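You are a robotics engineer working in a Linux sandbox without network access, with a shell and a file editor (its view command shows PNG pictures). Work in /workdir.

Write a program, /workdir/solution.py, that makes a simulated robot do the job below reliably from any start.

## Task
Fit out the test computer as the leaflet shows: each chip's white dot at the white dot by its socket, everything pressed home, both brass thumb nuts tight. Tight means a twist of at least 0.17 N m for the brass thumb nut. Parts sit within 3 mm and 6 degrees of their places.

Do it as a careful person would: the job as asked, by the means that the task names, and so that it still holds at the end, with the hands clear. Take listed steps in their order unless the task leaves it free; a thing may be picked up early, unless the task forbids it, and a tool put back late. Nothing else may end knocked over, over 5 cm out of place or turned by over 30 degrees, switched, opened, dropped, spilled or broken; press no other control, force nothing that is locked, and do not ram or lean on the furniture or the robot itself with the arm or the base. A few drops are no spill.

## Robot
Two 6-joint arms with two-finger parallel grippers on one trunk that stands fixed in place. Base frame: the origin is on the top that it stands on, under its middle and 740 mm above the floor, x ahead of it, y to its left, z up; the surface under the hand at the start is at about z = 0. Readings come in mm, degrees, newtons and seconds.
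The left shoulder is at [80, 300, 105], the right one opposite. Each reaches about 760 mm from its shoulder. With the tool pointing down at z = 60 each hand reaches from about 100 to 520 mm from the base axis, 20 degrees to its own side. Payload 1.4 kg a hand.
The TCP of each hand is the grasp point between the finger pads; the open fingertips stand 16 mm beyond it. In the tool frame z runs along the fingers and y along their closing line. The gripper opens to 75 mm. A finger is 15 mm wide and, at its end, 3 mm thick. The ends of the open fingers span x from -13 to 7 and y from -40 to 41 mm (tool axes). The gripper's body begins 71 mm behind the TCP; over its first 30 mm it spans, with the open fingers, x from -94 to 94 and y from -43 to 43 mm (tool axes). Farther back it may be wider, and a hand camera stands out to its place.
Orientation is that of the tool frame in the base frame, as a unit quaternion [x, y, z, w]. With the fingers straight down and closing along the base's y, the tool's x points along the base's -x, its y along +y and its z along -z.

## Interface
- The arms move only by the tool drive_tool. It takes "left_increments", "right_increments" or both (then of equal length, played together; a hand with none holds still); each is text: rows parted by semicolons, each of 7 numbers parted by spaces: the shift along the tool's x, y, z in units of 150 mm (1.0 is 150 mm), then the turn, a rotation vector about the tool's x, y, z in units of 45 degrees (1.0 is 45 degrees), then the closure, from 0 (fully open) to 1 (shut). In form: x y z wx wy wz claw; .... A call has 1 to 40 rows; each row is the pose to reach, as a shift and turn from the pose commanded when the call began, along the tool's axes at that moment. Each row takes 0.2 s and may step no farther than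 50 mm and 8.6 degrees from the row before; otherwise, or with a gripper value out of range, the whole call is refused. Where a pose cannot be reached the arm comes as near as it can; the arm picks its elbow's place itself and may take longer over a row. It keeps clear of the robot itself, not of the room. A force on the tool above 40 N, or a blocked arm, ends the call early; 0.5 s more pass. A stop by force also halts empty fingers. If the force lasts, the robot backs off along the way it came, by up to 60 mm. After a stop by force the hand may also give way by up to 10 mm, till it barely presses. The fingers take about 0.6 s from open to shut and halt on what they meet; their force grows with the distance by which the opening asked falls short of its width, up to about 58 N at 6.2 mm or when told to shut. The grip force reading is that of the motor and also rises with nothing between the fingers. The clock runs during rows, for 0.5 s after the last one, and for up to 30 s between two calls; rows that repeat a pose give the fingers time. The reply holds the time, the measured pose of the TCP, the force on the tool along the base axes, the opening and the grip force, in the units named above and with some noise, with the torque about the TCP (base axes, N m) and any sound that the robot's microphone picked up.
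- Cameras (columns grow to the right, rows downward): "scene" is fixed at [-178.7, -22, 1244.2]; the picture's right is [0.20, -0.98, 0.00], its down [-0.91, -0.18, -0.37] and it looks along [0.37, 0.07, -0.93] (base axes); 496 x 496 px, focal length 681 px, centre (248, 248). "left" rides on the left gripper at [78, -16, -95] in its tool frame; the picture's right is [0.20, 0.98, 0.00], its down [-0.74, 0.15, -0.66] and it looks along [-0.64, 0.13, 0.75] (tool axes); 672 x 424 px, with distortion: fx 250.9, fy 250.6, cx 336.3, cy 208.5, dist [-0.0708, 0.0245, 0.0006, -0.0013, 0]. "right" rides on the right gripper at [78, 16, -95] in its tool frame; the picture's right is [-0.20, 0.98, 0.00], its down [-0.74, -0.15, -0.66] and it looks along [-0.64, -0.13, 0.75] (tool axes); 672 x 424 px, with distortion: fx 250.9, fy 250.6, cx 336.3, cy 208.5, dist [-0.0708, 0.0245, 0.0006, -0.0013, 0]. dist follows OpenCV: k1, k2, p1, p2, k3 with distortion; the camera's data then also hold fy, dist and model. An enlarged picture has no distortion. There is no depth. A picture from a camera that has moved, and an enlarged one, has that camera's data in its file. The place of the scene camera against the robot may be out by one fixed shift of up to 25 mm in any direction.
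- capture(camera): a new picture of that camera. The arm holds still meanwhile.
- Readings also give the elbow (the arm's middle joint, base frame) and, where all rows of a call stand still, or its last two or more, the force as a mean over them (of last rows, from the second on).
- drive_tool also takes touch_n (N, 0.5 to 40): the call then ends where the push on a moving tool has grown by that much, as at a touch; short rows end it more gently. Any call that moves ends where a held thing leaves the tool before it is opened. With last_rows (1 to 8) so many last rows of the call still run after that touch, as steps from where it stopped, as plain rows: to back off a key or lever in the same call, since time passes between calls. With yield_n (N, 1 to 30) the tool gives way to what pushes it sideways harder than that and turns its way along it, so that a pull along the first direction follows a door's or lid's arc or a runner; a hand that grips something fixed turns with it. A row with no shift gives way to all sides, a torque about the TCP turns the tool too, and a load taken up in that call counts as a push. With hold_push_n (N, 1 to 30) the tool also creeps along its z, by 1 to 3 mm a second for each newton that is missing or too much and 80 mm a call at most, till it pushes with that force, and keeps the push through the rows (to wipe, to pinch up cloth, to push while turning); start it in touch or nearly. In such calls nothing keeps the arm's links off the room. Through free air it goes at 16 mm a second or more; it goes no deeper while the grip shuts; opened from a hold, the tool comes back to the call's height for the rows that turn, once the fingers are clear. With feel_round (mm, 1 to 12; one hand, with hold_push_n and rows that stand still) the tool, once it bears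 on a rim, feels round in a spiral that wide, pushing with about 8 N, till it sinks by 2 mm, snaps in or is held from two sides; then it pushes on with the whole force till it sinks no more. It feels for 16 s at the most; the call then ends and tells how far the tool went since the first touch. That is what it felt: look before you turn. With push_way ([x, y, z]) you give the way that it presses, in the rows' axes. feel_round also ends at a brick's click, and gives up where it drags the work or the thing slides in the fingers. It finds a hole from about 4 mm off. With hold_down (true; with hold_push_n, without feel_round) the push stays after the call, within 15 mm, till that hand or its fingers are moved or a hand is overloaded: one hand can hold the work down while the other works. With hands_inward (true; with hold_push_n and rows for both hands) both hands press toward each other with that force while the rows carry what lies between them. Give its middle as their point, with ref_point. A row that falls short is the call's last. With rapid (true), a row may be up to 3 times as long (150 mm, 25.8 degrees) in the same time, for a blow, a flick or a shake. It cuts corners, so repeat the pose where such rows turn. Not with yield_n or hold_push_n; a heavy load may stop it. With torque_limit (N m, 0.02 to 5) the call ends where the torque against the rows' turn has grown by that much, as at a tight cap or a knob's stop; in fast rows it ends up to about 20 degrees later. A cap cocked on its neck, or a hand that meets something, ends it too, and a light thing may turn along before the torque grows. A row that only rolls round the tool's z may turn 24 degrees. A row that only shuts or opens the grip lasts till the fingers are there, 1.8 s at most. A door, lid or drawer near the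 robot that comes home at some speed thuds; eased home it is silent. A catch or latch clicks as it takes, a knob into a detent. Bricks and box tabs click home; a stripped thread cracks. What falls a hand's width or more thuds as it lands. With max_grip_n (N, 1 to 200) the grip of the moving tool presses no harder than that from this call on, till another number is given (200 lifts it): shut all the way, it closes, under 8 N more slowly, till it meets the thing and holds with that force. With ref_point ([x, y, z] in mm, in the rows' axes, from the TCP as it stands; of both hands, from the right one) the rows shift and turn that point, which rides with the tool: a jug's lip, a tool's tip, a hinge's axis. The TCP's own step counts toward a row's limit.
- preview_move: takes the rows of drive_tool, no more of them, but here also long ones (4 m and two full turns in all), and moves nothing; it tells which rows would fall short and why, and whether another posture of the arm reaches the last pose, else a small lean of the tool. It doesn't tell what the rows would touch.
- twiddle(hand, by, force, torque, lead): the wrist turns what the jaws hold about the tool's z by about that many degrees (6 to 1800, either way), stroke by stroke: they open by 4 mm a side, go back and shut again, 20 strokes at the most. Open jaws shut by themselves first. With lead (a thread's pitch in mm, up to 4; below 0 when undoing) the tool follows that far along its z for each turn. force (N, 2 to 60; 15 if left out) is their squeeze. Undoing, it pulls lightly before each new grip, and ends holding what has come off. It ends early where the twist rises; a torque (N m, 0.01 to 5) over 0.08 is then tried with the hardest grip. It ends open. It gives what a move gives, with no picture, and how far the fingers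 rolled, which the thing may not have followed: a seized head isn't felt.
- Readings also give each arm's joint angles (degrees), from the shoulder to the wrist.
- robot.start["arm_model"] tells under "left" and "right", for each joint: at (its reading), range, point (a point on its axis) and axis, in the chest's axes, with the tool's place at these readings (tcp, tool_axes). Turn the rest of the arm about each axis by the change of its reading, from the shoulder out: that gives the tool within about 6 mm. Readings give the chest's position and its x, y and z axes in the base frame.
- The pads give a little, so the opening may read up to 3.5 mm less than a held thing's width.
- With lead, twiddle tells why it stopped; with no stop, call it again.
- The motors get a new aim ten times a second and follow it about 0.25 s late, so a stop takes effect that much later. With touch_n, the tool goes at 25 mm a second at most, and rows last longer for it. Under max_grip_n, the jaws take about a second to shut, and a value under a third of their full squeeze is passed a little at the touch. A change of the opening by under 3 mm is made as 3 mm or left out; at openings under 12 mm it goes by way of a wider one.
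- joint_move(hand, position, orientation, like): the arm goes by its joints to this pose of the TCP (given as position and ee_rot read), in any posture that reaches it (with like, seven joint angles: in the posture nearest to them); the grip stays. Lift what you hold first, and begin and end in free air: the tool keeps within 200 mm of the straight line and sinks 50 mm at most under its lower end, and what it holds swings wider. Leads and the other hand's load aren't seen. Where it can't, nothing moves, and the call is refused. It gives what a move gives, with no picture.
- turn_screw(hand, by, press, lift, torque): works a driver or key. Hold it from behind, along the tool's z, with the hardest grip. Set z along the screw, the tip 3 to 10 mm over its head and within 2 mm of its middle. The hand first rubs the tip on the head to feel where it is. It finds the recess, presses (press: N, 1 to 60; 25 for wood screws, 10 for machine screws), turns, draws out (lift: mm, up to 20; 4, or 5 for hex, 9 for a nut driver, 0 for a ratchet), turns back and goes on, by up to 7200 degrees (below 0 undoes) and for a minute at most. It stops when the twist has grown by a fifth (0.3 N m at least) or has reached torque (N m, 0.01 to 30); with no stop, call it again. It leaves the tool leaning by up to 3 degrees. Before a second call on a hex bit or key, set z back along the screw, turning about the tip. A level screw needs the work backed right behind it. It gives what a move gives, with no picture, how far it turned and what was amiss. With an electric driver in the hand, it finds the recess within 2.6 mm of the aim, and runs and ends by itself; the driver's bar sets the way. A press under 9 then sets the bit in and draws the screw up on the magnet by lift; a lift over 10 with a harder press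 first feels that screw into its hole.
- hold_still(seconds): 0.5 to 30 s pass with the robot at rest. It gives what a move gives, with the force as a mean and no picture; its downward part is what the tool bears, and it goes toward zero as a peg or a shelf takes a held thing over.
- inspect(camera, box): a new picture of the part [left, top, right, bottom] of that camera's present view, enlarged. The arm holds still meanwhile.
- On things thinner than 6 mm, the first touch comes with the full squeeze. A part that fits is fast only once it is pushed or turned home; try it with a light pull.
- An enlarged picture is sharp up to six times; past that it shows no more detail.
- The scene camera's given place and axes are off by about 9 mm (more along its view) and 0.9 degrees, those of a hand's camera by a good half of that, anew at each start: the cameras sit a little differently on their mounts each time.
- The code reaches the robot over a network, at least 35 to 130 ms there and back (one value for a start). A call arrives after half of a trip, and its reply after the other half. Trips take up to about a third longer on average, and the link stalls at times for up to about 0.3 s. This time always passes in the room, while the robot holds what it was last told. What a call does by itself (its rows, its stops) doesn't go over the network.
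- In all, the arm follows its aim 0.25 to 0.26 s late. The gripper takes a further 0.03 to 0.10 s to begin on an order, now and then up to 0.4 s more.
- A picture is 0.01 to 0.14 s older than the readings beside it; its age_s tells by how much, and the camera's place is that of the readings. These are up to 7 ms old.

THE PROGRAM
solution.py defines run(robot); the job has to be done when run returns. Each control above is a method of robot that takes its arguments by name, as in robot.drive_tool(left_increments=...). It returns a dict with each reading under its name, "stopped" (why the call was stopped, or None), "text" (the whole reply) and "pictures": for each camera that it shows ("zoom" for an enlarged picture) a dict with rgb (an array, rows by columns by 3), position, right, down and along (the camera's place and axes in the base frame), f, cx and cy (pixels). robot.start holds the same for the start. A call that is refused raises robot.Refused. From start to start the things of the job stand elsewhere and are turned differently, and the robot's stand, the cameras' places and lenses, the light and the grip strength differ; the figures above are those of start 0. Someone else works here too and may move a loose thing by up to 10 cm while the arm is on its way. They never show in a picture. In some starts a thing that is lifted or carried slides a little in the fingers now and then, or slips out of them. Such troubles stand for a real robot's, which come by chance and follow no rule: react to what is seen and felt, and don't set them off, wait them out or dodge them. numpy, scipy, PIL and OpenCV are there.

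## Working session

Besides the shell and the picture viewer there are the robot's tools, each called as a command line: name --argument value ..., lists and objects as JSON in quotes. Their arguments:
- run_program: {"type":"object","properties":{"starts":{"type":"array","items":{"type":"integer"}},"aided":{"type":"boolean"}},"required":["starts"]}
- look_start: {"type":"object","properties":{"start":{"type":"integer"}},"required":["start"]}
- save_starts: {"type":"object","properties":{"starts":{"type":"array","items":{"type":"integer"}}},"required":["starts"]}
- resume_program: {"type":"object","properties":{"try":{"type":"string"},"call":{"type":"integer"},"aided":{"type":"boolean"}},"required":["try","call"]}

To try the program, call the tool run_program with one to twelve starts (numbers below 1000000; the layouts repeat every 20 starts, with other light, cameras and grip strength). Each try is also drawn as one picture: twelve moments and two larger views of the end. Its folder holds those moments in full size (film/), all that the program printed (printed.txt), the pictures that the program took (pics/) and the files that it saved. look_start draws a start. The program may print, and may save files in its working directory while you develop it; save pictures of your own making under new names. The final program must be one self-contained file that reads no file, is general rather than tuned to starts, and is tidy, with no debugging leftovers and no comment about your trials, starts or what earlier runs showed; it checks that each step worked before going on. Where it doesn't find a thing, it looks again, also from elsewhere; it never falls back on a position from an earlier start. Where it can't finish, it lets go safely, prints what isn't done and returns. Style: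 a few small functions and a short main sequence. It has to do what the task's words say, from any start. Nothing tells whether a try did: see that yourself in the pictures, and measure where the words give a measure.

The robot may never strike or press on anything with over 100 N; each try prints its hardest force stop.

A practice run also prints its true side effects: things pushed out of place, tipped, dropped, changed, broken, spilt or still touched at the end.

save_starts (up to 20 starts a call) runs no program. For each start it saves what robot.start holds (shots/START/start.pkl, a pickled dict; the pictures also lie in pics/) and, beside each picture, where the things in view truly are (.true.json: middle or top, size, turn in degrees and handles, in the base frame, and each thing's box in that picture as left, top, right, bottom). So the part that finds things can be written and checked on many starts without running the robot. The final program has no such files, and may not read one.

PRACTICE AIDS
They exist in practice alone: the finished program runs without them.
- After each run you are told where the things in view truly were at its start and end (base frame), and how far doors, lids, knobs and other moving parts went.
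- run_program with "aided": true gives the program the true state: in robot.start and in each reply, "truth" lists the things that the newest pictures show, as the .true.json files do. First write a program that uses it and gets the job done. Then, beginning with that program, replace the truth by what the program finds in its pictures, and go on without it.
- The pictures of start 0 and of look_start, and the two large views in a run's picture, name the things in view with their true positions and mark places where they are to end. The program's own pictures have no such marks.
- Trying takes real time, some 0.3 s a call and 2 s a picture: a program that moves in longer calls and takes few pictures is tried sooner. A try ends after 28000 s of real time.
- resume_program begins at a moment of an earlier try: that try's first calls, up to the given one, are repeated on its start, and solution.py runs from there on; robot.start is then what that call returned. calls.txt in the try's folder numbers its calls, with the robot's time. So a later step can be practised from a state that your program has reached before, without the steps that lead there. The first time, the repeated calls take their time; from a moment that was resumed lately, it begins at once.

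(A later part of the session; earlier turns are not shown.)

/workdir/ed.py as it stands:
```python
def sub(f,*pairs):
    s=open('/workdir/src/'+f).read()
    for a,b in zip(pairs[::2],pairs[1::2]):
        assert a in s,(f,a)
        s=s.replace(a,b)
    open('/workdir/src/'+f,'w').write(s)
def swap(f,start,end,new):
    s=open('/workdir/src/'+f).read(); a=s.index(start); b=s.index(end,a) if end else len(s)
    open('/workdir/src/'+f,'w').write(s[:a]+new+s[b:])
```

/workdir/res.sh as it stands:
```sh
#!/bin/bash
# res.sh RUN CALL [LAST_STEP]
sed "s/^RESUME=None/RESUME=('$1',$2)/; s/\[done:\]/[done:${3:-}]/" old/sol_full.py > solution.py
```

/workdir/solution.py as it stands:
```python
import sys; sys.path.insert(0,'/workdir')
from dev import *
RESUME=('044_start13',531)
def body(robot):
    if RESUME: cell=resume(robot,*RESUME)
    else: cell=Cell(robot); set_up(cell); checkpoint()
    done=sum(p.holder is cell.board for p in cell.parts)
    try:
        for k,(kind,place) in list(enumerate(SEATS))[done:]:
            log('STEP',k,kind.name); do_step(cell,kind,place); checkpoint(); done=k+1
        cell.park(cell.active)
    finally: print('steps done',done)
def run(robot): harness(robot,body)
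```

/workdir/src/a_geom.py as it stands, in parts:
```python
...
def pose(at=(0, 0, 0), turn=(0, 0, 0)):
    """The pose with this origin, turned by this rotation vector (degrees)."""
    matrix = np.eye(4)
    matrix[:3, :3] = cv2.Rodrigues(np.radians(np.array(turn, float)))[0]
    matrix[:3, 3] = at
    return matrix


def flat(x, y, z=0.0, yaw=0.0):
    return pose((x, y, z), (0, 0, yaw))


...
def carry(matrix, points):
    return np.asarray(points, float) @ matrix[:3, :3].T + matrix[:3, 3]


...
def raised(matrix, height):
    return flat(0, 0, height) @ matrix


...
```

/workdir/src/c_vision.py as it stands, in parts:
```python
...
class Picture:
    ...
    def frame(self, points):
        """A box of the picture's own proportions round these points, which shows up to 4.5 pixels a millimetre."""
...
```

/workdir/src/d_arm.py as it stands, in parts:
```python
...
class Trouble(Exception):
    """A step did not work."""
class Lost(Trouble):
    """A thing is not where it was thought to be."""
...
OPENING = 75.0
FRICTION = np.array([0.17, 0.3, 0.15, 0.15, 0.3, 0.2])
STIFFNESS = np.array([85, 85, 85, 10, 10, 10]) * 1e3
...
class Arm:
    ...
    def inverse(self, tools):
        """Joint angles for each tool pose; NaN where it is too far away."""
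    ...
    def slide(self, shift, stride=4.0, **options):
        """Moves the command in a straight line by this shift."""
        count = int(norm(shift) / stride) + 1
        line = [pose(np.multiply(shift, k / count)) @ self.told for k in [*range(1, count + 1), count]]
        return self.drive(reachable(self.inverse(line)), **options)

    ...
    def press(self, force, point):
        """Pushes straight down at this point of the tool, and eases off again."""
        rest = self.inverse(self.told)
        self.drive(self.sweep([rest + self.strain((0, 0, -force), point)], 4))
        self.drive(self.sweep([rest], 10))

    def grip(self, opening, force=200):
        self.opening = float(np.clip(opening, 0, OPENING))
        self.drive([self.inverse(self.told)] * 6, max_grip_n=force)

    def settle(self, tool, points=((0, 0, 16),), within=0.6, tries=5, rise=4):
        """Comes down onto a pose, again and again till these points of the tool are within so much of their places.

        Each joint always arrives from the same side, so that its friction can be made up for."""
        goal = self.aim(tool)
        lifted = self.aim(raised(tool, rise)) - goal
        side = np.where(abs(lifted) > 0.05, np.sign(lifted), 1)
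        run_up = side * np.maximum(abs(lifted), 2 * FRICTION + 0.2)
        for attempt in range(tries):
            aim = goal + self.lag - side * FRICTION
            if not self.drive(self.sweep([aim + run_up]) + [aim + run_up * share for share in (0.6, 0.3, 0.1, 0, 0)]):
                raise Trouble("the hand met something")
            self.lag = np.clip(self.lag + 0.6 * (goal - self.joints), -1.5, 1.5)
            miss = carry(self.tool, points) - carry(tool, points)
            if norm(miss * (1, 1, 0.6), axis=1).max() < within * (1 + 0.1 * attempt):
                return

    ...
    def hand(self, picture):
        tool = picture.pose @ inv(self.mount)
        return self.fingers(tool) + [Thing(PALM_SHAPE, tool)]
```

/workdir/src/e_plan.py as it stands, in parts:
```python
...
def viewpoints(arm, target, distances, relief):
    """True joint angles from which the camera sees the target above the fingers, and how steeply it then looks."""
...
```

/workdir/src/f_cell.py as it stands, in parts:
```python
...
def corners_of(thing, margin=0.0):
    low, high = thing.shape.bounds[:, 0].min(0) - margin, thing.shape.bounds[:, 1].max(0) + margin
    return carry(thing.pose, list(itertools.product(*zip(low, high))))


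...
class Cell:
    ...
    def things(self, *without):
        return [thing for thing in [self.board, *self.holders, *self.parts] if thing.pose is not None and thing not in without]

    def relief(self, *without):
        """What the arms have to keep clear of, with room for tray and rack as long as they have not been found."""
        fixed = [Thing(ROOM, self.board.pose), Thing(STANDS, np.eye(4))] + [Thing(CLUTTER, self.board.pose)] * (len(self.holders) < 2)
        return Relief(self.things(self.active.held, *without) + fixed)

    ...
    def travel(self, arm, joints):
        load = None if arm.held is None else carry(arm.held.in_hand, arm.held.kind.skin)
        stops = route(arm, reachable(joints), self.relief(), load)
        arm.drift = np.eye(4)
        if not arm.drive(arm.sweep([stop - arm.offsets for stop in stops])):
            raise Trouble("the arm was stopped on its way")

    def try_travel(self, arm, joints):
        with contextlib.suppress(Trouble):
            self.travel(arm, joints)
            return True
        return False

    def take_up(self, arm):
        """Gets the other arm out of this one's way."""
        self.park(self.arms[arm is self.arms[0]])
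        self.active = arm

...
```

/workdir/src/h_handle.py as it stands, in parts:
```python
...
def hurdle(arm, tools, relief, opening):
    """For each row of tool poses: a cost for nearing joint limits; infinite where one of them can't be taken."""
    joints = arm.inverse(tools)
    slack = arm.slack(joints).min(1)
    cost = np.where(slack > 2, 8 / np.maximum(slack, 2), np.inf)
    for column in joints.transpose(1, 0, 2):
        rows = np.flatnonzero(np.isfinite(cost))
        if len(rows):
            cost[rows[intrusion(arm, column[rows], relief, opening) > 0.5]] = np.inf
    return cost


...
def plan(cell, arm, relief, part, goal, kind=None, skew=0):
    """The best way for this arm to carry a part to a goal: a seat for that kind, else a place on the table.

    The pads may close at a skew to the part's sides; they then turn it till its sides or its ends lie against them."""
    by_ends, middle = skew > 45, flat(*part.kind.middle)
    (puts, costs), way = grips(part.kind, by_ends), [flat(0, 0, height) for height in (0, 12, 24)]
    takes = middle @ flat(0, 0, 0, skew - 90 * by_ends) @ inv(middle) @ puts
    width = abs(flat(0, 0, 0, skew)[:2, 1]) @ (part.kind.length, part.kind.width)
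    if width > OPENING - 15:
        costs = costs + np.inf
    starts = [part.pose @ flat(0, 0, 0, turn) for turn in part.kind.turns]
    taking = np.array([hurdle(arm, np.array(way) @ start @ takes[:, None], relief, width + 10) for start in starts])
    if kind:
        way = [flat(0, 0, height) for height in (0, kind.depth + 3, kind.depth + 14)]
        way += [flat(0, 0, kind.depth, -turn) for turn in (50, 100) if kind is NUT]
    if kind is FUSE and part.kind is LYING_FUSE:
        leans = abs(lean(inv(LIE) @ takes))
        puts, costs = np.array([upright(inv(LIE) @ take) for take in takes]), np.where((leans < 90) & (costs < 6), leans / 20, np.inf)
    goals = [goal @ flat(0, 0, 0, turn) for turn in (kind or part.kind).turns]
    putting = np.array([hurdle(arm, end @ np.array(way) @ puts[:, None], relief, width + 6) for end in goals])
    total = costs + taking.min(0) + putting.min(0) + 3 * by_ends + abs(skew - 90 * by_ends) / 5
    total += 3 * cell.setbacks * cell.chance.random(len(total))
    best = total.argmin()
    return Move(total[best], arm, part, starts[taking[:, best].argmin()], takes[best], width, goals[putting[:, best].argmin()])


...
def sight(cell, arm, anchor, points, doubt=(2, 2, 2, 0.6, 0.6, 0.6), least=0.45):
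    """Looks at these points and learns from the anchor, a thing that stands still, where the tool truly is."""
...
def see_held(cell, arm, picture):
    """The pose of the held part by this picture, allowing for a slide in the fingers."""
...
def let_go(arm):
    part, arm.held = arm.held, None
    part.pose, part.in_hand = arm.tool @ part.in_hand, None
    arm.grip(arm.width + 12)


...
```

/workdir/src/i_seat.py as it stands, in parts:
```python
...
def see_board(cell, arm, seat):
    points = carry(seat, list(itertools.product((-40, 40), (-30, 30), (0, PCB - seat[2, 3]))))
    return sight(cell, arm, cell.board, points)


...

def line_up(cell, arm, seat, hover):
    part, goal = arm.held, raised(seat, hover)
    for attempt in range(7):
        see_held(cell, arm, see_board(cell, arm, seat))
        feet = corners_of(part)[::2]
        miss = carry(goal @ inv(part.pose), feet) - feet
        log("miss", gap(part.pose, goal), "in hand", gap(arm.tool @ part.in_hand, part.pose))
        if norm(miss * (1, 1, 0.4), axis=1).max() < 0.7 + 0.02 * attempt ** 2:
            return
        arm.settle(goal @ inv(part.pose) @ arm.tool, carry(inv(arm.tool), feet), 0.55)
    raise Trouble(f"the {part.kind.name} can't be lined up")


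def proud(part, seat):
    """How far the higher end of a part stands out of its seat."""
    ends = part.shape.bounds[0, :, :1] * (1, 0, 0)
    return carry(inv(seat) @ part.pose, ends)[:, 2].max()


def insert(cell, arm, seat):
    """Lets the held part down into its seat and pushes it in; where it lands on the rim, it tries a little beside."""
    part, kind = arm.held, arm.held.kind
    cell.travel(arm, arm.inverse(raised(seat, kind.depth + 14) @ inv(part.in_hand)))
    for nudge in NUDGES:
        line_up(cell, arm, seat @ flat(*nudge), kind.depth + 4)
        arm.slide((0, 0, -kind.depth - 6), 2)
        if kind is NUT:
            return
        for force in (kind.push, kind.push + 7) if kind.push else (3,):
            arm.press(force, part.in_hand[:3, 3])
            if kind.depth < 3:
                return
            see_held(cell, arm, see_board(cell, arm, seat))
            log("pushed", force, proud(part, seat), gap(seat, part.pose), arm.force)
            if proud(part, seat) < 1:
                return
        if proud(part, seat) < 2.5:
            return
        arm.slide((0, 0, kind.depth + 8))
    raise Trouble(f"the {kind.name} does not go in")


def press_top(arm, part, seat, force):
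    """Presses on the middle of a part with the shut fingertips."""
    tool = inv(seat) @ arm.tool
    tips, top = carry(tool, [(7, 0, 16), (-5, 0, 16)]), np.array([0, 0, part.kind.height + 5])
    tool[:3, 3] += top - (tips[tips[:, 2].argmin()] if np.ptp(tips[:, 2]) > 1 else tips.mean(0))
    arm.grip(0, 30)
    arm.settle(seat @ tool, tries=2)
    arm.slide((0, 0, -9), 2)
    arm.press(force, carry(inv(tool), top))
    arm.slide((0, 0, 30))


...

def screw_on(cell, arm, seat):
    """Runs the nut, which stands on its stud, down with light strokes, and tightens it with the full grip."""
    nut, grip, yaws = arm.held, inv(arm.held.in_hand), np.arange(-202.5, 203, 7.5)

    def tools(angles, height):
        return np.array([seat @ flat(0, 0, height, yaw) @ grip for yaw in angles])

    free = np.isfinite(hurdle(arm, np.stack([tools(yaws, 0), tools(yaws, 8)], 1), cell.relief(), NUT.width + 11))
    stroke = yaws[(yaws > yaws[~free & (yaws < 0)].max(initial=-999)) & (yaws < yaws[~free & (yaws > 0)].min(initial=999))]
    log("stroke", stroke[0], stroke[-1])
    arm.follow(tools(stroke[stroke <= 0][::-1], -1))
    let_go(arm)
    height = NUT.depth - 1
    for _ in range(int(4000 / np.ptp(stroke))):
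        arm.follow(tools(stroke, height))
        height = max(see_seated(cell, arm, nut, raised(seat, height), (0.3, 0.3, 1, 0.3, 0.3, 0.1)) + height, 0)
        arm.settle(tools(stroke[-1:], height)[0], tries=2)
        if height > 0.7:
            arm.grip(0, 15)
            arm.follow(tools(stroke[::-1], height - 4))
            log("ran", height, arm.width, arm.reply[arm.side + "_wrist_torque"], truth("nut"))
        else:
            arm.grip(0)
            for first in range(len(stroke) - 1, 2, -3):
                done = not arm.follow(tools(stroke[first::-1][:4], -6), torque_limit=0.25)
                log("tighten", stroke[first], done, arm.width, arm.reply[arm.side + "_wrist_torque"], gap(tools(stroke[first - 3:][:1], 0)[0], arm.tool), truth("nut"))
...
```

```bash
cd /workdir && python - <<'E'
from ed import *
sub('d_arm.py',"FRICTION = np.array([0.17, 0.3, 0.15, 0.15, 0.3, 0.2])","FRICTION = np.array([0.17, 0.33, 0.25, 0.25, 0.3, 0.2])",
"side = np.where(abs(lifted) > 0.05, np.sign(lifted), 1)","side = np.where(lifted > (0.05, 0.2, 0.05, 0.05, 0.05, 0.05), 1, -1)",
"run_up = side * np.maximum(abs(lifted), 2 * FRICTION + 0.2)","run_up = side * np.maximum(abs(lifted), 2 * FRICTION + (0.2, 0.6, 0.4, 0.3, 0.2, 0.2))",
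"norm(miss * (1, 1, 0.6), axis=1)","norm(miss * (1, 1, 0.4), axis=1)","tries=5, rise=4","tries=5, rise=5")
swap('i_seat.py',"def line_up(","def proud(",'''def line_up(cell, arm, goal):
    """Brings the held part to this pose by sight."""
    part = arm.held
    for within in (0.7, 0.7, 0.8, 0.9, 1.1, 1.5, 2.5):
        see_held(cell, arm, see_board(cell, arm, goal))
        feet = corners_of(part)[::2]
        miss = carry(goal @ inv(part.pose), feet) - feet
        log("miss", gap(part.pose, goal), "in hand", gap(arm.tool @ part.in_hand, part.pose))
        if norm(miss * (1, 1, 0.25), axis=1).max() < within:
            return
        arm.settle(goal @ inv(part.pose) @ arm.tool, carry(inv(arm.tool), feet), 0.55, 4)
    raise Trouble(f"the {part.kind.name} can't be lined up")


''')
sub('i_seat.py',"""        line_up(cell, arm, seat @ flat(*nudge), kind.depth + 4)
        arm.slide((0, 0, -kind.depth - 6), 2)
""","""        line_up(cell, arm, seat @ flat(*nudge, kind.depth + 4.5))
        arm.slide((0, 0, -proud(part, seat) - 2), 2)
""")
sub('h_handle.py',"cost = np.where(slack > 2, 8 / np.maximum(slack, 2), np.inf)","cost = np.where(slack > 2, 8 / np.maximum(slack, 2) + np.maximum(60 - joints[:, 0, 2], 0) / 10, np.inf)",
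"taking.min(0) + putting.min(0)","taking.min(0) + 2 * putting.min(0)")
E
```

```text
(no output)
```

resume_program --try "runs/044_start13" --call 531 --aided true

```text
start 13: the program ran to its end; ended at 1659 s after 306 calls; force stops 0; side effects: none; picture: runs/048_start13/film.png
truly, at the start (base frame, mm): card clamp bar middle [467.0, 111.0, 4.0], turned 20.0 degrees; processor chip middle [244.0, 211.0, 16.0], turned -86.0 degrees; video chip middle [331.0, 257.0, 16.0], turned 94.0 degrees; test rom chip middle [239.0, 284.0, 16.0], turned 94.0 degrees; test rom chip middle [285.0, 280.0, 16.0], turned -86.0 degrees; clock chip middle [289.0, 212.0, 18.0], turned -86.0 degrees; heat sink middle [474.0, 253.0, 6.0], turned -95.0 degrees; blade fuse middle [256.0, 391.0, 3.0], turned -31.0 degrees; blade fuse middle [164.0, 208.0, 3.0], turned -29.0 degrees; memory module middle [159.0, -190.0, 20.0], turned -86.0 degrees; memory module middle [187.0, -188.0, 20.0], turned -86.0 degrees; memory module middle [215.0, -186.0, 20.0], turned -86.0 degrees; memory module middle [242.0, -184.0, 20.0], turned -86.0 degrees; blue plug-in card middle [312.0, -179.0, 41.0], turned -86.0 degrees; yellow plug-in card middle [346.0, -177.0, 41.0], turned -86.0 degrees; red plug-in card middle [278.0, -181.0, 41.0], turned -86.0 degrees
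truly, at the end (base frame, mm): card clamp bar middle [467.0, 111.0, 4.0], turned 20.0 degrees; processor chip middle [277.0, 118.0, 20.0], turned -90.0 degrees; test rom chip middle [277.0, -67.0, 20.0], turned -90.0 degrees; test rom chip middle [277.0, -16.0, 20.0], turned -90.0 degrees; clock chip middle [237.0, 122.0, 23.0], turned -90.0 degrees; heat sink middle [277.0, 46.0, 29.0], turned 90.0 degrees; blade fuse middle [239.0, 14.0, 26.0], turned -90.0 degrees; blade fuse middle [239.0, 56.0, 26.0], turned 90.0 degrees; memory module middle [328.0, -38.0, 29.0], turned -90.0 degrees; memory module middle [352.0, -38.0, 29.0], turned -90.0 degrees; memory module middle [376.0, -38.0, 29.0], turned -90.0 degrees; memory module middle [400.0, -38.0, 29.0], turned -90.0 degrees; blue plug-in card middle [334.0, 85.0, 52.0], turned -90.0 degrees; yellow plug-in card middle [360.0, 85.0, 52.0], turned -90.0 degrees; red plug-in card middle [386.0, 85.0, 52.0], turned -90.0 degrees; brass thumb nut middle [462.0, -31.0, 7.0], turned -172.0 degrees
steps done 14
Traceback (most recent call last):
  File "/workdir/dev.py", line 121, in harness
    try: body(R)
         ~~~~^^^
  File "solution.py", line 10, in body
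    log('STEP',k,kind.name); do_step(cell,kind,place); checkpoint(); done=k+1
                             ~~~~~~~^^^^^^^^^^^^^^^^^
  File "/workdir/all.py", line 1590, in do_step
core.Trouble: the blue card is not fitted

calls 837 robot s 1658 real 307 (in calls 238) cpu 69
```

```bash
cd /workdir && python summ.py '048_*' | cut -c1-520
```

```text
== 048_start13
531 #12 red R t-30 SLID...... p26=1.8 p33=1.4 s0.1(0.72)
579 #13 yello R t-30 SLID..... p26=1.6 p33=1.5 s0.1(0.78)
620 #14 blue R t-20... p26=1.2 p33=1.2 s0.1(0.39) !!@649 Lost('the blue card is not where it was') look look look look look look look look R t-20 !!@686 Lost('the blue card is not where it was') look look look look look look look look NOROUTE@712 NOROUTE@712 look look look look look look look look look look !!@737 Trouble('no blue card lies where it can be taken') look look look look look look look look look look look look look R t-20 !!@785 Lost('the blue card is not where it was') look look look look look look lo
```

```bash
cd /workdir && awk '$1>=538 && $1<=546 || $1>=566 && $1<=579 || $1>=586 && $1<=593' runs/048_start13/log.txt | sed 's/  */ /g' | cut -c1-130 | grep -v "sight\|see_part"; grep -n "see_seated blue" runs/048_start13/log.txt | head -1 | cut -c1-90
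```

```text
 541 1053 gripped [ 0.32 -0. 0.13 -0. 0.07 -0. ] 0.8
 542 1055 held [ 7. 11. 2.] tilt 1 est 1 w 0.8 F [ 0.8 -0.5 -1.7]
 543 1059 held [-0. 12. -5.] tilt 0 est 0 w 0.8 F [-2.6 -1.6 -1.4]
 544 1059 fit#7 see_held red card 0.36 n=117 [-0.5 0. -0. 0. 0.3 -0.3] 0.2s
 544 1059 fit#8 see_held red card 0.71 n=124 [-0.7 1.7 -4.5 2.3 -0.3 0.2] 0.5s
 544 1059 SLID 0.3637272039594552 0.7124431229175074
 544 1059 miss [ 2.17 1.13 -6.41 -1.82 -0.17 -0.3 ] in hand [-0. -0. -0. -0. -0. 0.]
 545 1062 held [-0. 13. -2.] tilt 2 est 0 w 0.8 F [ 2. 0.9 -0.5]
 546 1064 held [-0. 14. -1.] tilt 2 est 0 w 0.8 F [-1.7 -0.7 -1.8]
 566 1100 held [-1. 14. -2.] tilt 1 est 1 w 0.8 F [2.9 3.3 0.7]
 567 1102 held [-1. 13. -1.] tilt 2 est 0 w 0.8 F [-1.1 0.8 0.5]
 568 1102 fit#22 see_held red card 0.71 n=124 [ 0.2 0. 0.1 -0. -0. -0. ] 0.2s
 568 1102 fit#23 see_held red card 0.71 n=123 [ 0.2 0.1 0.3 0.1 -0.1 0.1] 0.5s
 568 1102 miss [-0.15 -0.13 0.06 0. -0.15 0.04] in hand [ 0.22 0.02 0.05 -0.02 -0.03 -0.02]
 569 1106 held [-1. 13. -1.] tilt 1 est 1 w 0.8 F [1. 1.4 2.8]
 570 1113 held [ 4. 17. 7.] tilt 1 est 1 w 0.8 F [-1.1 -2.2 19.1]
 571 1116 held [-0. 13. -1.] tilt 1 est 1 w 0.8 F [0.8 1.1 0.6]
 572 1116 fit#25 see_held red card 0.69 n=133 [ 0.2 0.3 0. 0.1 -0. -0.1] 0.2s
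 572 1116 fit#26 see_held red card 0.70 n=132 [ 0.1 1.1 0.3 0.7 -0.1 0.1] 0.5s
 572 1116 pushed 26 1.7675597408509258 [-0.26 -0.97 1.01 0.88 0.41 0.12] [0.8 1.1 0.6]
 574 1127 held [ 5. 17. 14.] tilt 1 est 2 w 0.8 F [-1.1 -0.5 25.1]
 575 1131 held [ 0. 13. -1.] tilt 0 est 1 w 0.8 F [ 0.8 -0.4 0.4]
 576 1131 fit#28 see_held red card 0.68 n=134 [ 0.2 0.3 -0. 0.2 0.1 -0. ] 0.2s
 576 1131 fit#29 see_held red card 0.70 n=132 [ 0.2 1.1 0.3 0.9 -0. 0.1] 0.5s
 576 1131 pushed 33 1.4160056669757808 [-0.25 -0.93 0.79 0.73 0.28 0.1 ] [ 0.8 -0.4 0.4]
 579 1136 fit#31 see_seated red card 0.72 n=154 [-0.1 0. -0.3 0.4 0.3 -0.1] 0.4s
 579 1136 seen at seat 0.7205737714402222 0.07611196621722793 [-0.06 0.03 -0.31 0.44 0.25 -0.06]
 579 1136 CHECKPOINT
 579 1136 STEP 13 yellow card
 579 1136 MOVE yellow card right True 3.748099262530395 [ 340.94 -188.82 7.5 1.13 -1.09 -87.05] tilt -29.999999999999996 [ 1.94 -0
 588 1154 gripped [-0.05 -0. 0.85 -0. -0.21 -0. ] 0.8
 589 1156 held [ 8. 14. 1.] tilt 1 est 1 w 0.8 F [-0.2 -0.4 -2.3]
 590 1160 held [-1. 13. -4.] tilt 1 est 0 w 0.8 F [-0.8 -1.2 -0.9]
 591 1160 fit#39 see_held yellow card 0.32 n=113 [-0.5 -0.1 -0.2 -0. -1.1 -0.4] 0.2s
 591 1160 fit#40 see_held yellow card 0.71 n=120 [-0.5 1.8 -3. 1.3 -0.2 0. ] 0.5s
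 591 1160 SLID 0.32161834496898917 0.709216517457302
 591 1160 miss [ 1.83 -1.02 -7.5 -0.75 0.16 -0.16] in hand [ 0. 0. -0. -0. 0. 0.]
 592 1163 held [-1. 13. -1.] tilt 2 est 0 w 0.8 F [-0.6 -0.3 -0.6]
 593 1165 held [-0. 13. -1.] tilt 2 est 0 w 0.8 F [ 0.3 0.9 -0.2]
178: 649   1291    fit#83 see_seated blue card 0.39 n=193 [-0.1 -0.  -0.2  0.4  0.8  0.2] 
```

```bash
cd /workdir && python - <<'E'
from ed import *
swap('i_seat.py',"def press_top(","def screw_on(",'''def press_top(cell, arm, part, seat, tool, force):
    """Presses on the middle of a part with the shut fingertips; the tool is turned as in this pose in the seat's frame."""
    tips, top = carry(tool, [(7, 0, 16), (-5, 0, 16)]), np.array([0, 0, part.kind.height + 5])
    tool = pose(top - (tips[tips[:, 2].argmin()] if np.ptp(tips[:, 2]) > 1 else tips.mean(0))) @ tool
    arm.grip(0, 30)
    if norm(gap(arm.tool, seat @ tool)[:3]) > 45:
        cell.travel(arm, arm.inverse(raised(seat @ tool, 20)))
        see_board(cell, arm, seat)
    arm.settle(seat @ tool, tries=2)
    arm.slide((0, 0, -9), 2)
    arm.press(force, carry(inv(tool), top))
    arm.slide((0, 0, 30))


def see_seated(cell, arm, part, seat, doubt=(0.4, 0.4, 2, 1, 1, 0.4)):
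    """Looks at a part that has been let go at its seat. Tells whether it shows there."""
    part.pose = seat
    picture = see_board(cell, arm, seat)
    found = fit(picture, [part], arm.hand(picture) + cell.things(part), doubt, tries=6)
    part.pose = found.motion @ seat
    log("seen at seat", found.score, proud(part, seat), gap(seat, part.pose))
    return found.score > 0.4


def check_seated(cell, arm, part, seat):
    """How far a part stands out of its seat; where it does not show well, it is looked at from elsewhere."""
    for _ in range(4):
        if see_seated(cell, arm, part, seat):
            return proud(part, seat)
        cell.look_elsewhere(arm, carry(seat, (0, 0, part.kind.height / 2)))
    raise Lost(part)


def press_home(cell, arm, seat):
    part, tool = arm.held, inv(seat) @ arm.tool
    let_go(arm)
    arm.slide((0, 0, 25))
    height = check_seated(cell, arm, part, seat)
    for force in (29, 33) if part.kind in (*CHIPS, SINK) else ():
        press_top(cell, arm, part, seat, tool, force)
        height = check_seated(cell, arm, part, seat)
        if height < 0.6:
            break
    if height > 1:
        raise Trouble(f"the {part.kind.name} is not home")


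''')
sub('i_seat.py',"        height = max(see_seated(cell, arm, nut, raised(seat, height), (0.3, 0.3, 1, 0.3, 0.3, 0.1)) + height, 0)\n",
"        see_seated(cell, arm, nut, raised(seat, height), (0.3, 0.3, 1, 0.3, 0.3, 0.1))\n        height = max(proud(nut, seat), 0)\n")
sub('f_cell.py',"    def take_up(self, arm):",'''    def look_elsewhere(self, arm, point):
        """Takes the camera to some other place nearby from which it sees this point."""
        joints, steepness = viewpoints(arm, point, (200, 260), self.relief())
        order = np.argsort(norm(joints - arm.joints, axis=1) / 100 - steepness + self.chance.random(len(joints)))
        any(self.try_travel(arm, joints[k]) for k in order[:3])

    def take_up(self, arm):''')
E
./res.sh 048_start13 620
```

```text
(no output)
```

resume_program --try "runs/048_start13" --call 620 --aided true

```text
start 13: the program ran to its end; ended at 2714 s after 610 calls; force stops 0; side effects: none; picture: runs/049_start13/film.png
truly, at the start (base frame, mm): card clamp bar middle [467.0, 111.0, 4.0], turned 20.0 degrees; processor chip middle [244.0, 211.0, 16.0], turned -86.0 degrees; video chip middle [331.0, 257.0, 16.0], turned 94.0 degrees; test rom chip middle [239.0, 284.0, 16.0], turned 94.0 degrees; test rom chip middle [285.0, 280.0, 16.0], turned -86.0 degrees; clock chip middle [289.0, 212.0, 18.0], turned -86.0 degrees; heat sink middle [474.0, 253.0, 6.0], turned -95.0 degrees; blade fuse middle [256.0, 391.0, 3.0], turned -31.0 degrees; blade fuse middle [164.0, 208.0, 3.0], turned -29.0 degrees; memory module middle [159.0, -190.0, 20.0], turned -86.0 degrees; memory module middle [187.0, -188.0, 20.0], turned -86.0 degrees; memory module middle [215.0, -186.0, 20.0], turned -86.0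 degrees; memory module middle [242.0, -184.0, 20.0], turned -86.0 degrees; blue plug-in card middle [312.0, -179.0, 41.0], turned -86.0 degrees; yellow plug-in card middle [346.0, -177.0, 41.0], turned -86.0 degrees; red plug-in card middle [278.0, -181.0, 41.0], turned -86.0 degrees
truly, at the end (base frame, mm): card clamp bar middle [360.0, 86.0, 91.0], turned 90.0 degrees; processor chip middle [277.0, 118.0, 20.0], turned -90.0 degrees; video chip middle [277.0, 46.0, 20.0], turned -90.0 degrees; test rom chip middle [277.0, -67.0, 20.0], turned -90.0 degrees; test rom chip middle [277.0, -16.0, 20.0], turned -90.0 degrees; clock chip middle [237.0, 122.0, 23.0], turned -90.0 degrees; heat sink middle [277.0, 46.0, 29.0], turned 90.0 degrees; blade fuse middle [239.0, 14.0, 27.0], turned -90.0 degrees; blade fuse middle [239.0, 56.0, 27.0], turned 90.0 degrees; memory module middle [328.0, -38.0, 29.0], turned -90.0 degrees; memory module middle [352.0, -38.0, 29.0], turned -90.0 degrees; memory module middle [376.0, -38.0, 29.0], turned -90.0 degrees; memory module middle [400.0, -38.0, 29.0], turned -90.0 degrees; blue plug-in card middle [334.0, 85.0, 52.0], turned -90.0 degrees; yellow plug-in card middle [360.0, 85.0, 52.0], turned -90.0 degrees; red plug-in card middle [386.0, 85.0, 52.0], turned -90.0 degrees
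steps done 17
Traceback (most recent call last):
  File "/workdir/dev.py", line 121, in harness
    try: body(R)
         ~~~~^^^
  File "solution.py", line 10, in body
    log('STEP',k,kind.name); do_step(cell,kind,place); checkpoint(); done=k+1
                             ~~~~~~~^^^^^^^^^^^^^^^^^
  File "/workdir/all.py", line 1606, in do_step
core.Trouble: the thumb nut is not fitted

calls 1230 robot s 2713 real 626 (in calls 506) cpu 121
```

```bash
cd /workdir && python summ.py '049_*' | cut -c1-520
```

```text
== 049_start13
620 #14 blue R t-20.. p26=0.5 s0.2(0.43)
644 #15 clamp L t-10.... p3=1.2 s2.1(0.64) !!@675 Trouble('the clamp bar is not home') L t-10.. p3=2.2 s1.2(0.66) !!@701 Trouble('the clamp bar is not home') L t-20.. p3=1.6 s0.5(0.74)
725 #16 thumb L t-30.... stroke-127.5..37.5 s-0.9(0.82) s-0.5(0.81) s-0.5(0.83) s-0.5(0.89) s-0.4(0.78) s-0.4(0.78) s-0.5(0.82) s-0.5(0.85) s-0.4(0.79) s-0.5(0.83) s-0.4(0.85) TF TF TF TF TF TF TF s-0.4(0.81) TF TF TF TF TF TF TF s-0.4(0.77) TF TF TF TF TF <stopped in row 5 (left hand): @854> TT
857 #17 thumb R t-30... stroke-127.5..22.5 s-0.0(0.01) s0.8(0.05) s0.2(0.03) s0.1(0.03) s0.6(0.00) s0.2(0.00) s-0.6(0.03) s-0.2(0.04) s-0.2(0.02) s-0.0(0.04) s0.2(0.01) s-0.1(0.04) s0.7(0.04) s0.9(0.03) s0.1(0.06) s-0.1(0.01) s0.6(0.07) s1.3(0.06) s0.4(0.02) s0.2(0.07) s-0.2(0.03) s0.1(0.02) s0.0(0.02) s-0.1(0.06) s0.1(0.02) s-0.0(0.07) !!@1057 Trouble('the thumb nut does not get tight') L t-20 !!@1063 Lost('the thumb nut is not where it was') look look look look look look look look look look look look look look lo
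```

```bash
cd /workdir && L=runs/049_start13/log.txt; awk '$1>=668 && $1<=675' $L | sed 's/  */ /g' | cut -c1-130 | grep -v "sight\|see_held"; grep "seen at\| ran \|tighten\|REPLY" $L | awk '$1>700 && $1<860' | sed 's/  */ /g; s/\(\.[0-9][0-9]\)[0-9]*/\1/g' | cut -c1-200 | awk 'NR<6 || NR>20' | cut -c1-170 | head -36; awk '$1>=857 && $1<=885' $L | sed 's/  */ /g' | cut -c1-130 | grep -v "see_held"| tail -14
```

```text
 668 1324 miss [ 0.2 0.31 -0.34 -0.02 0.08 -0.04] in hand [ 0.29 -0.2 0.22 -0.24 0.03 -0.14]
 669 1328 held [1. 9. 2.] tilt 1 est 0 w 16.7 F [ 4.4 -3.6 4.8]
 670 1330 held [1. 8. 3.] tilt 1 est 0 w 16.7 F [ 2.7 -1.6 6.4]
 671 1331 held [1. 9. 3.] tilt 1 est 0 w 16.7 F [-2. 1. 0.7]
 672 1331 pushed 3 1.1945539952763378 [-0.2 -0.68 0.98 0.68 0.2 0.12] [-2. 1. 0.7]
 675 1336 fit#36 see_seated clamp bar 0.64 n=203 [-0.2 -0.6 1.4 0.9 0.7 0.2] 0.2s
 675 1336 seen at seat 0.6388116326743969 2.065448818004418 [-0.23 -0.63 1.35 0.93 0.68 0.16]
 675 1336 TROUBLE Trouble('the clamp bar is not home')
 701 1380 seen at seat 0.65 1.17 [ 0.06 -0.32 0.39 0.18 0.76 -0.14]
 725 1422 seen at seat 0.73 0.47 [-0.04 0.24 -0.02 -0.05 0.48 0.09]
 754 1479 seen at seat 0.82 -0.88 [ 0.25 -0.38 -0.88 0.03 0.01 -0. ]
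 758 1491 ran 5.11 21.3 [-0.08, -0.03, 0.06] [([410.0, 85.0, 106.0], [100.0, 113.0], -81.0, 0)]
 761 1499 seen at seat 0.80 -0.47 [ 0.26 -0.39 -0.48 0.08 0.05 0. ]
 814 1661 seen at seat 0.82 -0.46 [ 0.28 -0.39 -0.47 0.11 0.07 0. ]
 818 1674 ran 0.90 21.7 [0.06, 0.0, 0.01] [([410.0, 85.0, 102.0], [96.0, 109.0], -117.0, 0)]
 821 1682 seen at seat 0.85 -0.40 [ 0.18 -0.37 -0.41 0.11 -0.01 0. ]
 825 1691 tighten 37.5 False 20.5 [-0.07, 0.05, 0.03] [ 1.15 0.83 1.36 -0.12 -0.62 0.67] [([410.0, 85.0, 102.0], [95.0, 109.0], -140.0, 0)]
 826 1693 tighten 15.0 False 20.5 [0.03, 0.02, 0.07] [ 1.47 0.72 1.39 -0.27 -0.82 0.55] [([410.0, 85.0, 102.0], [95.0, 108.0], -162.0, 0)]
 827 1695 tighten -7.5 False 20.5 [-0.05, 0.13, 0.08] [ 1.82 0.7 1.2 -0.33 -0.64 1.03] [([410.0, 85.0, 102.0], [95.0, 108.0], 176.0, 0)]
 828 1696 tighten -30.0 False 20.5 [-0.14, 0.18, 0.07] [ 1.56 -0.16 1.01 -0.73 -0.69 1.24] [([410.0, 85.0, 102.0], [95.0, 108.0], 153.0, 0)]
 829 1698 tighten -52.5 False 20.5 [-0.1, 0.2, 0.08] [ 1.41 -0.61 0.92 -0.7 -0.68 0.84] [([410.0, 85.0, 102.0], [95.0, 108.0], 131.0, 0)]
 830 1700 tighten -75.0 False 20.5 [-0.01, 0.42, 0.06] [ 1.71 -0.33 0.34 -0.76 -0.54 0.98] [([410.0, 85.0, 102.0], [95.0, 108.0], 108.0, 0)]
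 831 1702 tighten -97.5 False 20.5 [0.17, 0.44, 0.08] [ 1.05 -0.63 -0.2 -0.8 -0.67 1.38] [([410.0, 85.0, 102.0], [95.0, 108.0], 86.0, 0)]
 834 1710 seen at seat 0.81 -0.40 [ 0.23 -0.34 -0.4 0.08 0.01 -0. ]
 837 1716 tighten 37.5 False 20.9 [0.02, 0.13, 0.09] [ 1.96 0.99 0.37 -0.02 -0.92 0.47] [([410.0, 85.0, 102.0], [95.0, 108.0], 64.0, 0)]
 838 1718 tighten 15.0 False 20.9 [-0.22, 0.03, 0.01] [ 1.6 -0.5 0.27 -0.01 -1.03 0.89] [([410.0, 85.0, 102.0], [95.0, 108.0], 43.0, 0)]
 839 1720 tighten -7.5 False 20.9 [-0.13, 0.19, 0.0] [ 1.91 -0.52 0.11 -0.31 -0.77 0.83] [([410.0, 85.0, 101.0], [95.0, 108.0], 20.0, 0)]
 840 1722 tighten -30.0 False 20.5 [-0.31, -0.02, 0.04] [ 2.05 -0.86 0.02 -0.59 -0.49 1.06] [([410.0, 85.0, 101.0], [95.0, 108.0], -2.0, 0)]
 841 1724 tighten -52.5 False 20.5 [-0.28, 0.07, 0.02] [ 2.23 -1.14 -0.45 -0.77 -0.45 1.09] [([410.0, 85.0, 101.0], [95.0, 108.0], -23.0, 0)]
 842 1726 tighten -75.0 False 20.5 [-0.16, 0.22, 0.04] [ 1.72 -1.26 -0.53 -0.79 -0.46 1.26] [([410.0, 85.0, 101.0], [95.0, 108.0], -45.0, 0)]
 843 1728 tighten -97.5 False 20.5 [-0.12, 0.31, 0.03] [ 0.86 -1.51 -1.06 -0.59 -0.33 0.9 ] [([410.0, 85.0, 101.0], [95.0, 108.0], -68.0, 0)]
 846 1736 seen at seat 0.77 -0.42 [ 0.26 -0.36 -0.44 0.02 0.08 0. ]
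 849 1743 tighten 37.5 False 20.9 [-0.16, 0.04, 0.02] [ 1.5 0.44 -1.08 0.25 -0.62 0.57] [([410.0, 85.0, 101.0], [95.0, 108.0], -90.0, 0)]
 850 1745 tighten 15.0 False 20.9 [-0.13, 0.06, 0.05] [ 1.83 0.24 -0.86 0.18 -0.68 0.6 ] [([410.0, 85.0, 101.0], [95.0, 108.0], -112.0, 0)]
 851 1747 tighten -7.5 False 20.9 [-0.26, -0.19, 0.07] [ 2.07 -0.28 -1.12 -0.06 -0.44 1.01] [([410.0, 85.0, 101.0], [95.0, 108.0], -134.0, 0)]
 852 1749 tighten -30.0 False 20.9 [-0.14, 0.28, 0.12] [ 1.83 -0.65 -1.32 -0.33 -0.45 1.49] [([410.0, 85.0, 101.0], [94.0, 107.0], -156.0, 0)]
 853 1751 tighten -52.5 False 20.5 [-0.18, 0.08, 0.23] [ 1.9 -0.77 -1.72 -0.2 -0.54 1.9 ] [([410.0, 85.0, 101.0], [94.0, 107.0], -170.0, 0)]
 854 1753 REPLY drive_tool {'torque_limit': 0.25} | stopped in row 5 (left hand): the torque grew by the amount asked; the commanded pose is now the measured one | left j
 854 1753 tighten -75.0 True 20.5 [-0.01, 0.3, -0.19] [ 1.89 -0.28 -1.41 -0.46 -0.21 13.47] [([410.0, 85.0, 101.0], [94.0, 107.0], -179.0, 0)]
 857 1759 CHECKPOINT
 857 1759 STEP 17 thumb nut
 857 1759 MOVE thumb nut right True 3.8740589901727267 [ 418.52 -164.28 -0.22 0.15 0.06 42.63] tilt -29.999999999999996 [-1.94 0. 
 861 1768 fit#106 sight thumb nut 0.87 n=201 [-2.9 -2.9 -1.3 -0.3 0.4 -0.2] 0.0s
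 863 1770 fit#107 sight thumb nut 0.81 n=204 [-0.7 -2. -0.5 -0.2 0.4 -0. ] 0.4s
 867 1777 fit#108 sight thumb nut 0.84 n=209 [-0.7 -0.2 -0.1 -0.2 0.3 -0. ] 0.3s
 868 1780 gripped [ 0.66 -0. 1.13 -0. -0.24 -0. ] 21.3
 871 1785 fit#109 sight BOARD 0.67 n=389 [ 0.8 2.1 -0.7 0.5 -0.1 0.3] 0.1s
 871 1785 miss [ 0.93 0.89 -10.15 0.48 0.61 0.83] in hand [-0.79 -0.41 -0.11 -0.01 -0.38 -0.08]
 876 1794 fit#112 sight BOARD 0.71 n=387 [ 0.8 -0.9 -0.1 0.1 -0.1 -0.2] 0.1s
 876 1794 miss [ 1. -0.16 1.56 0.55 -0.59 0.09] in hand [-0.9 -0.44 -0.2 -0.13 -0.22 -0.17]
 881 1803 fit#115 sight BOARD 0.67 n=404 [ 0.3 -0.2 0.5 0.1 -0. -0. ] 0.2s
 881 1803 miss [-0.04 -0.19 0.06 0.2 -0.03 0.23] in hand [-0.87 -0.35 0.03 -0.18 -0.14 -0.13]
 882 1806 stroke -127.5 22.5
```

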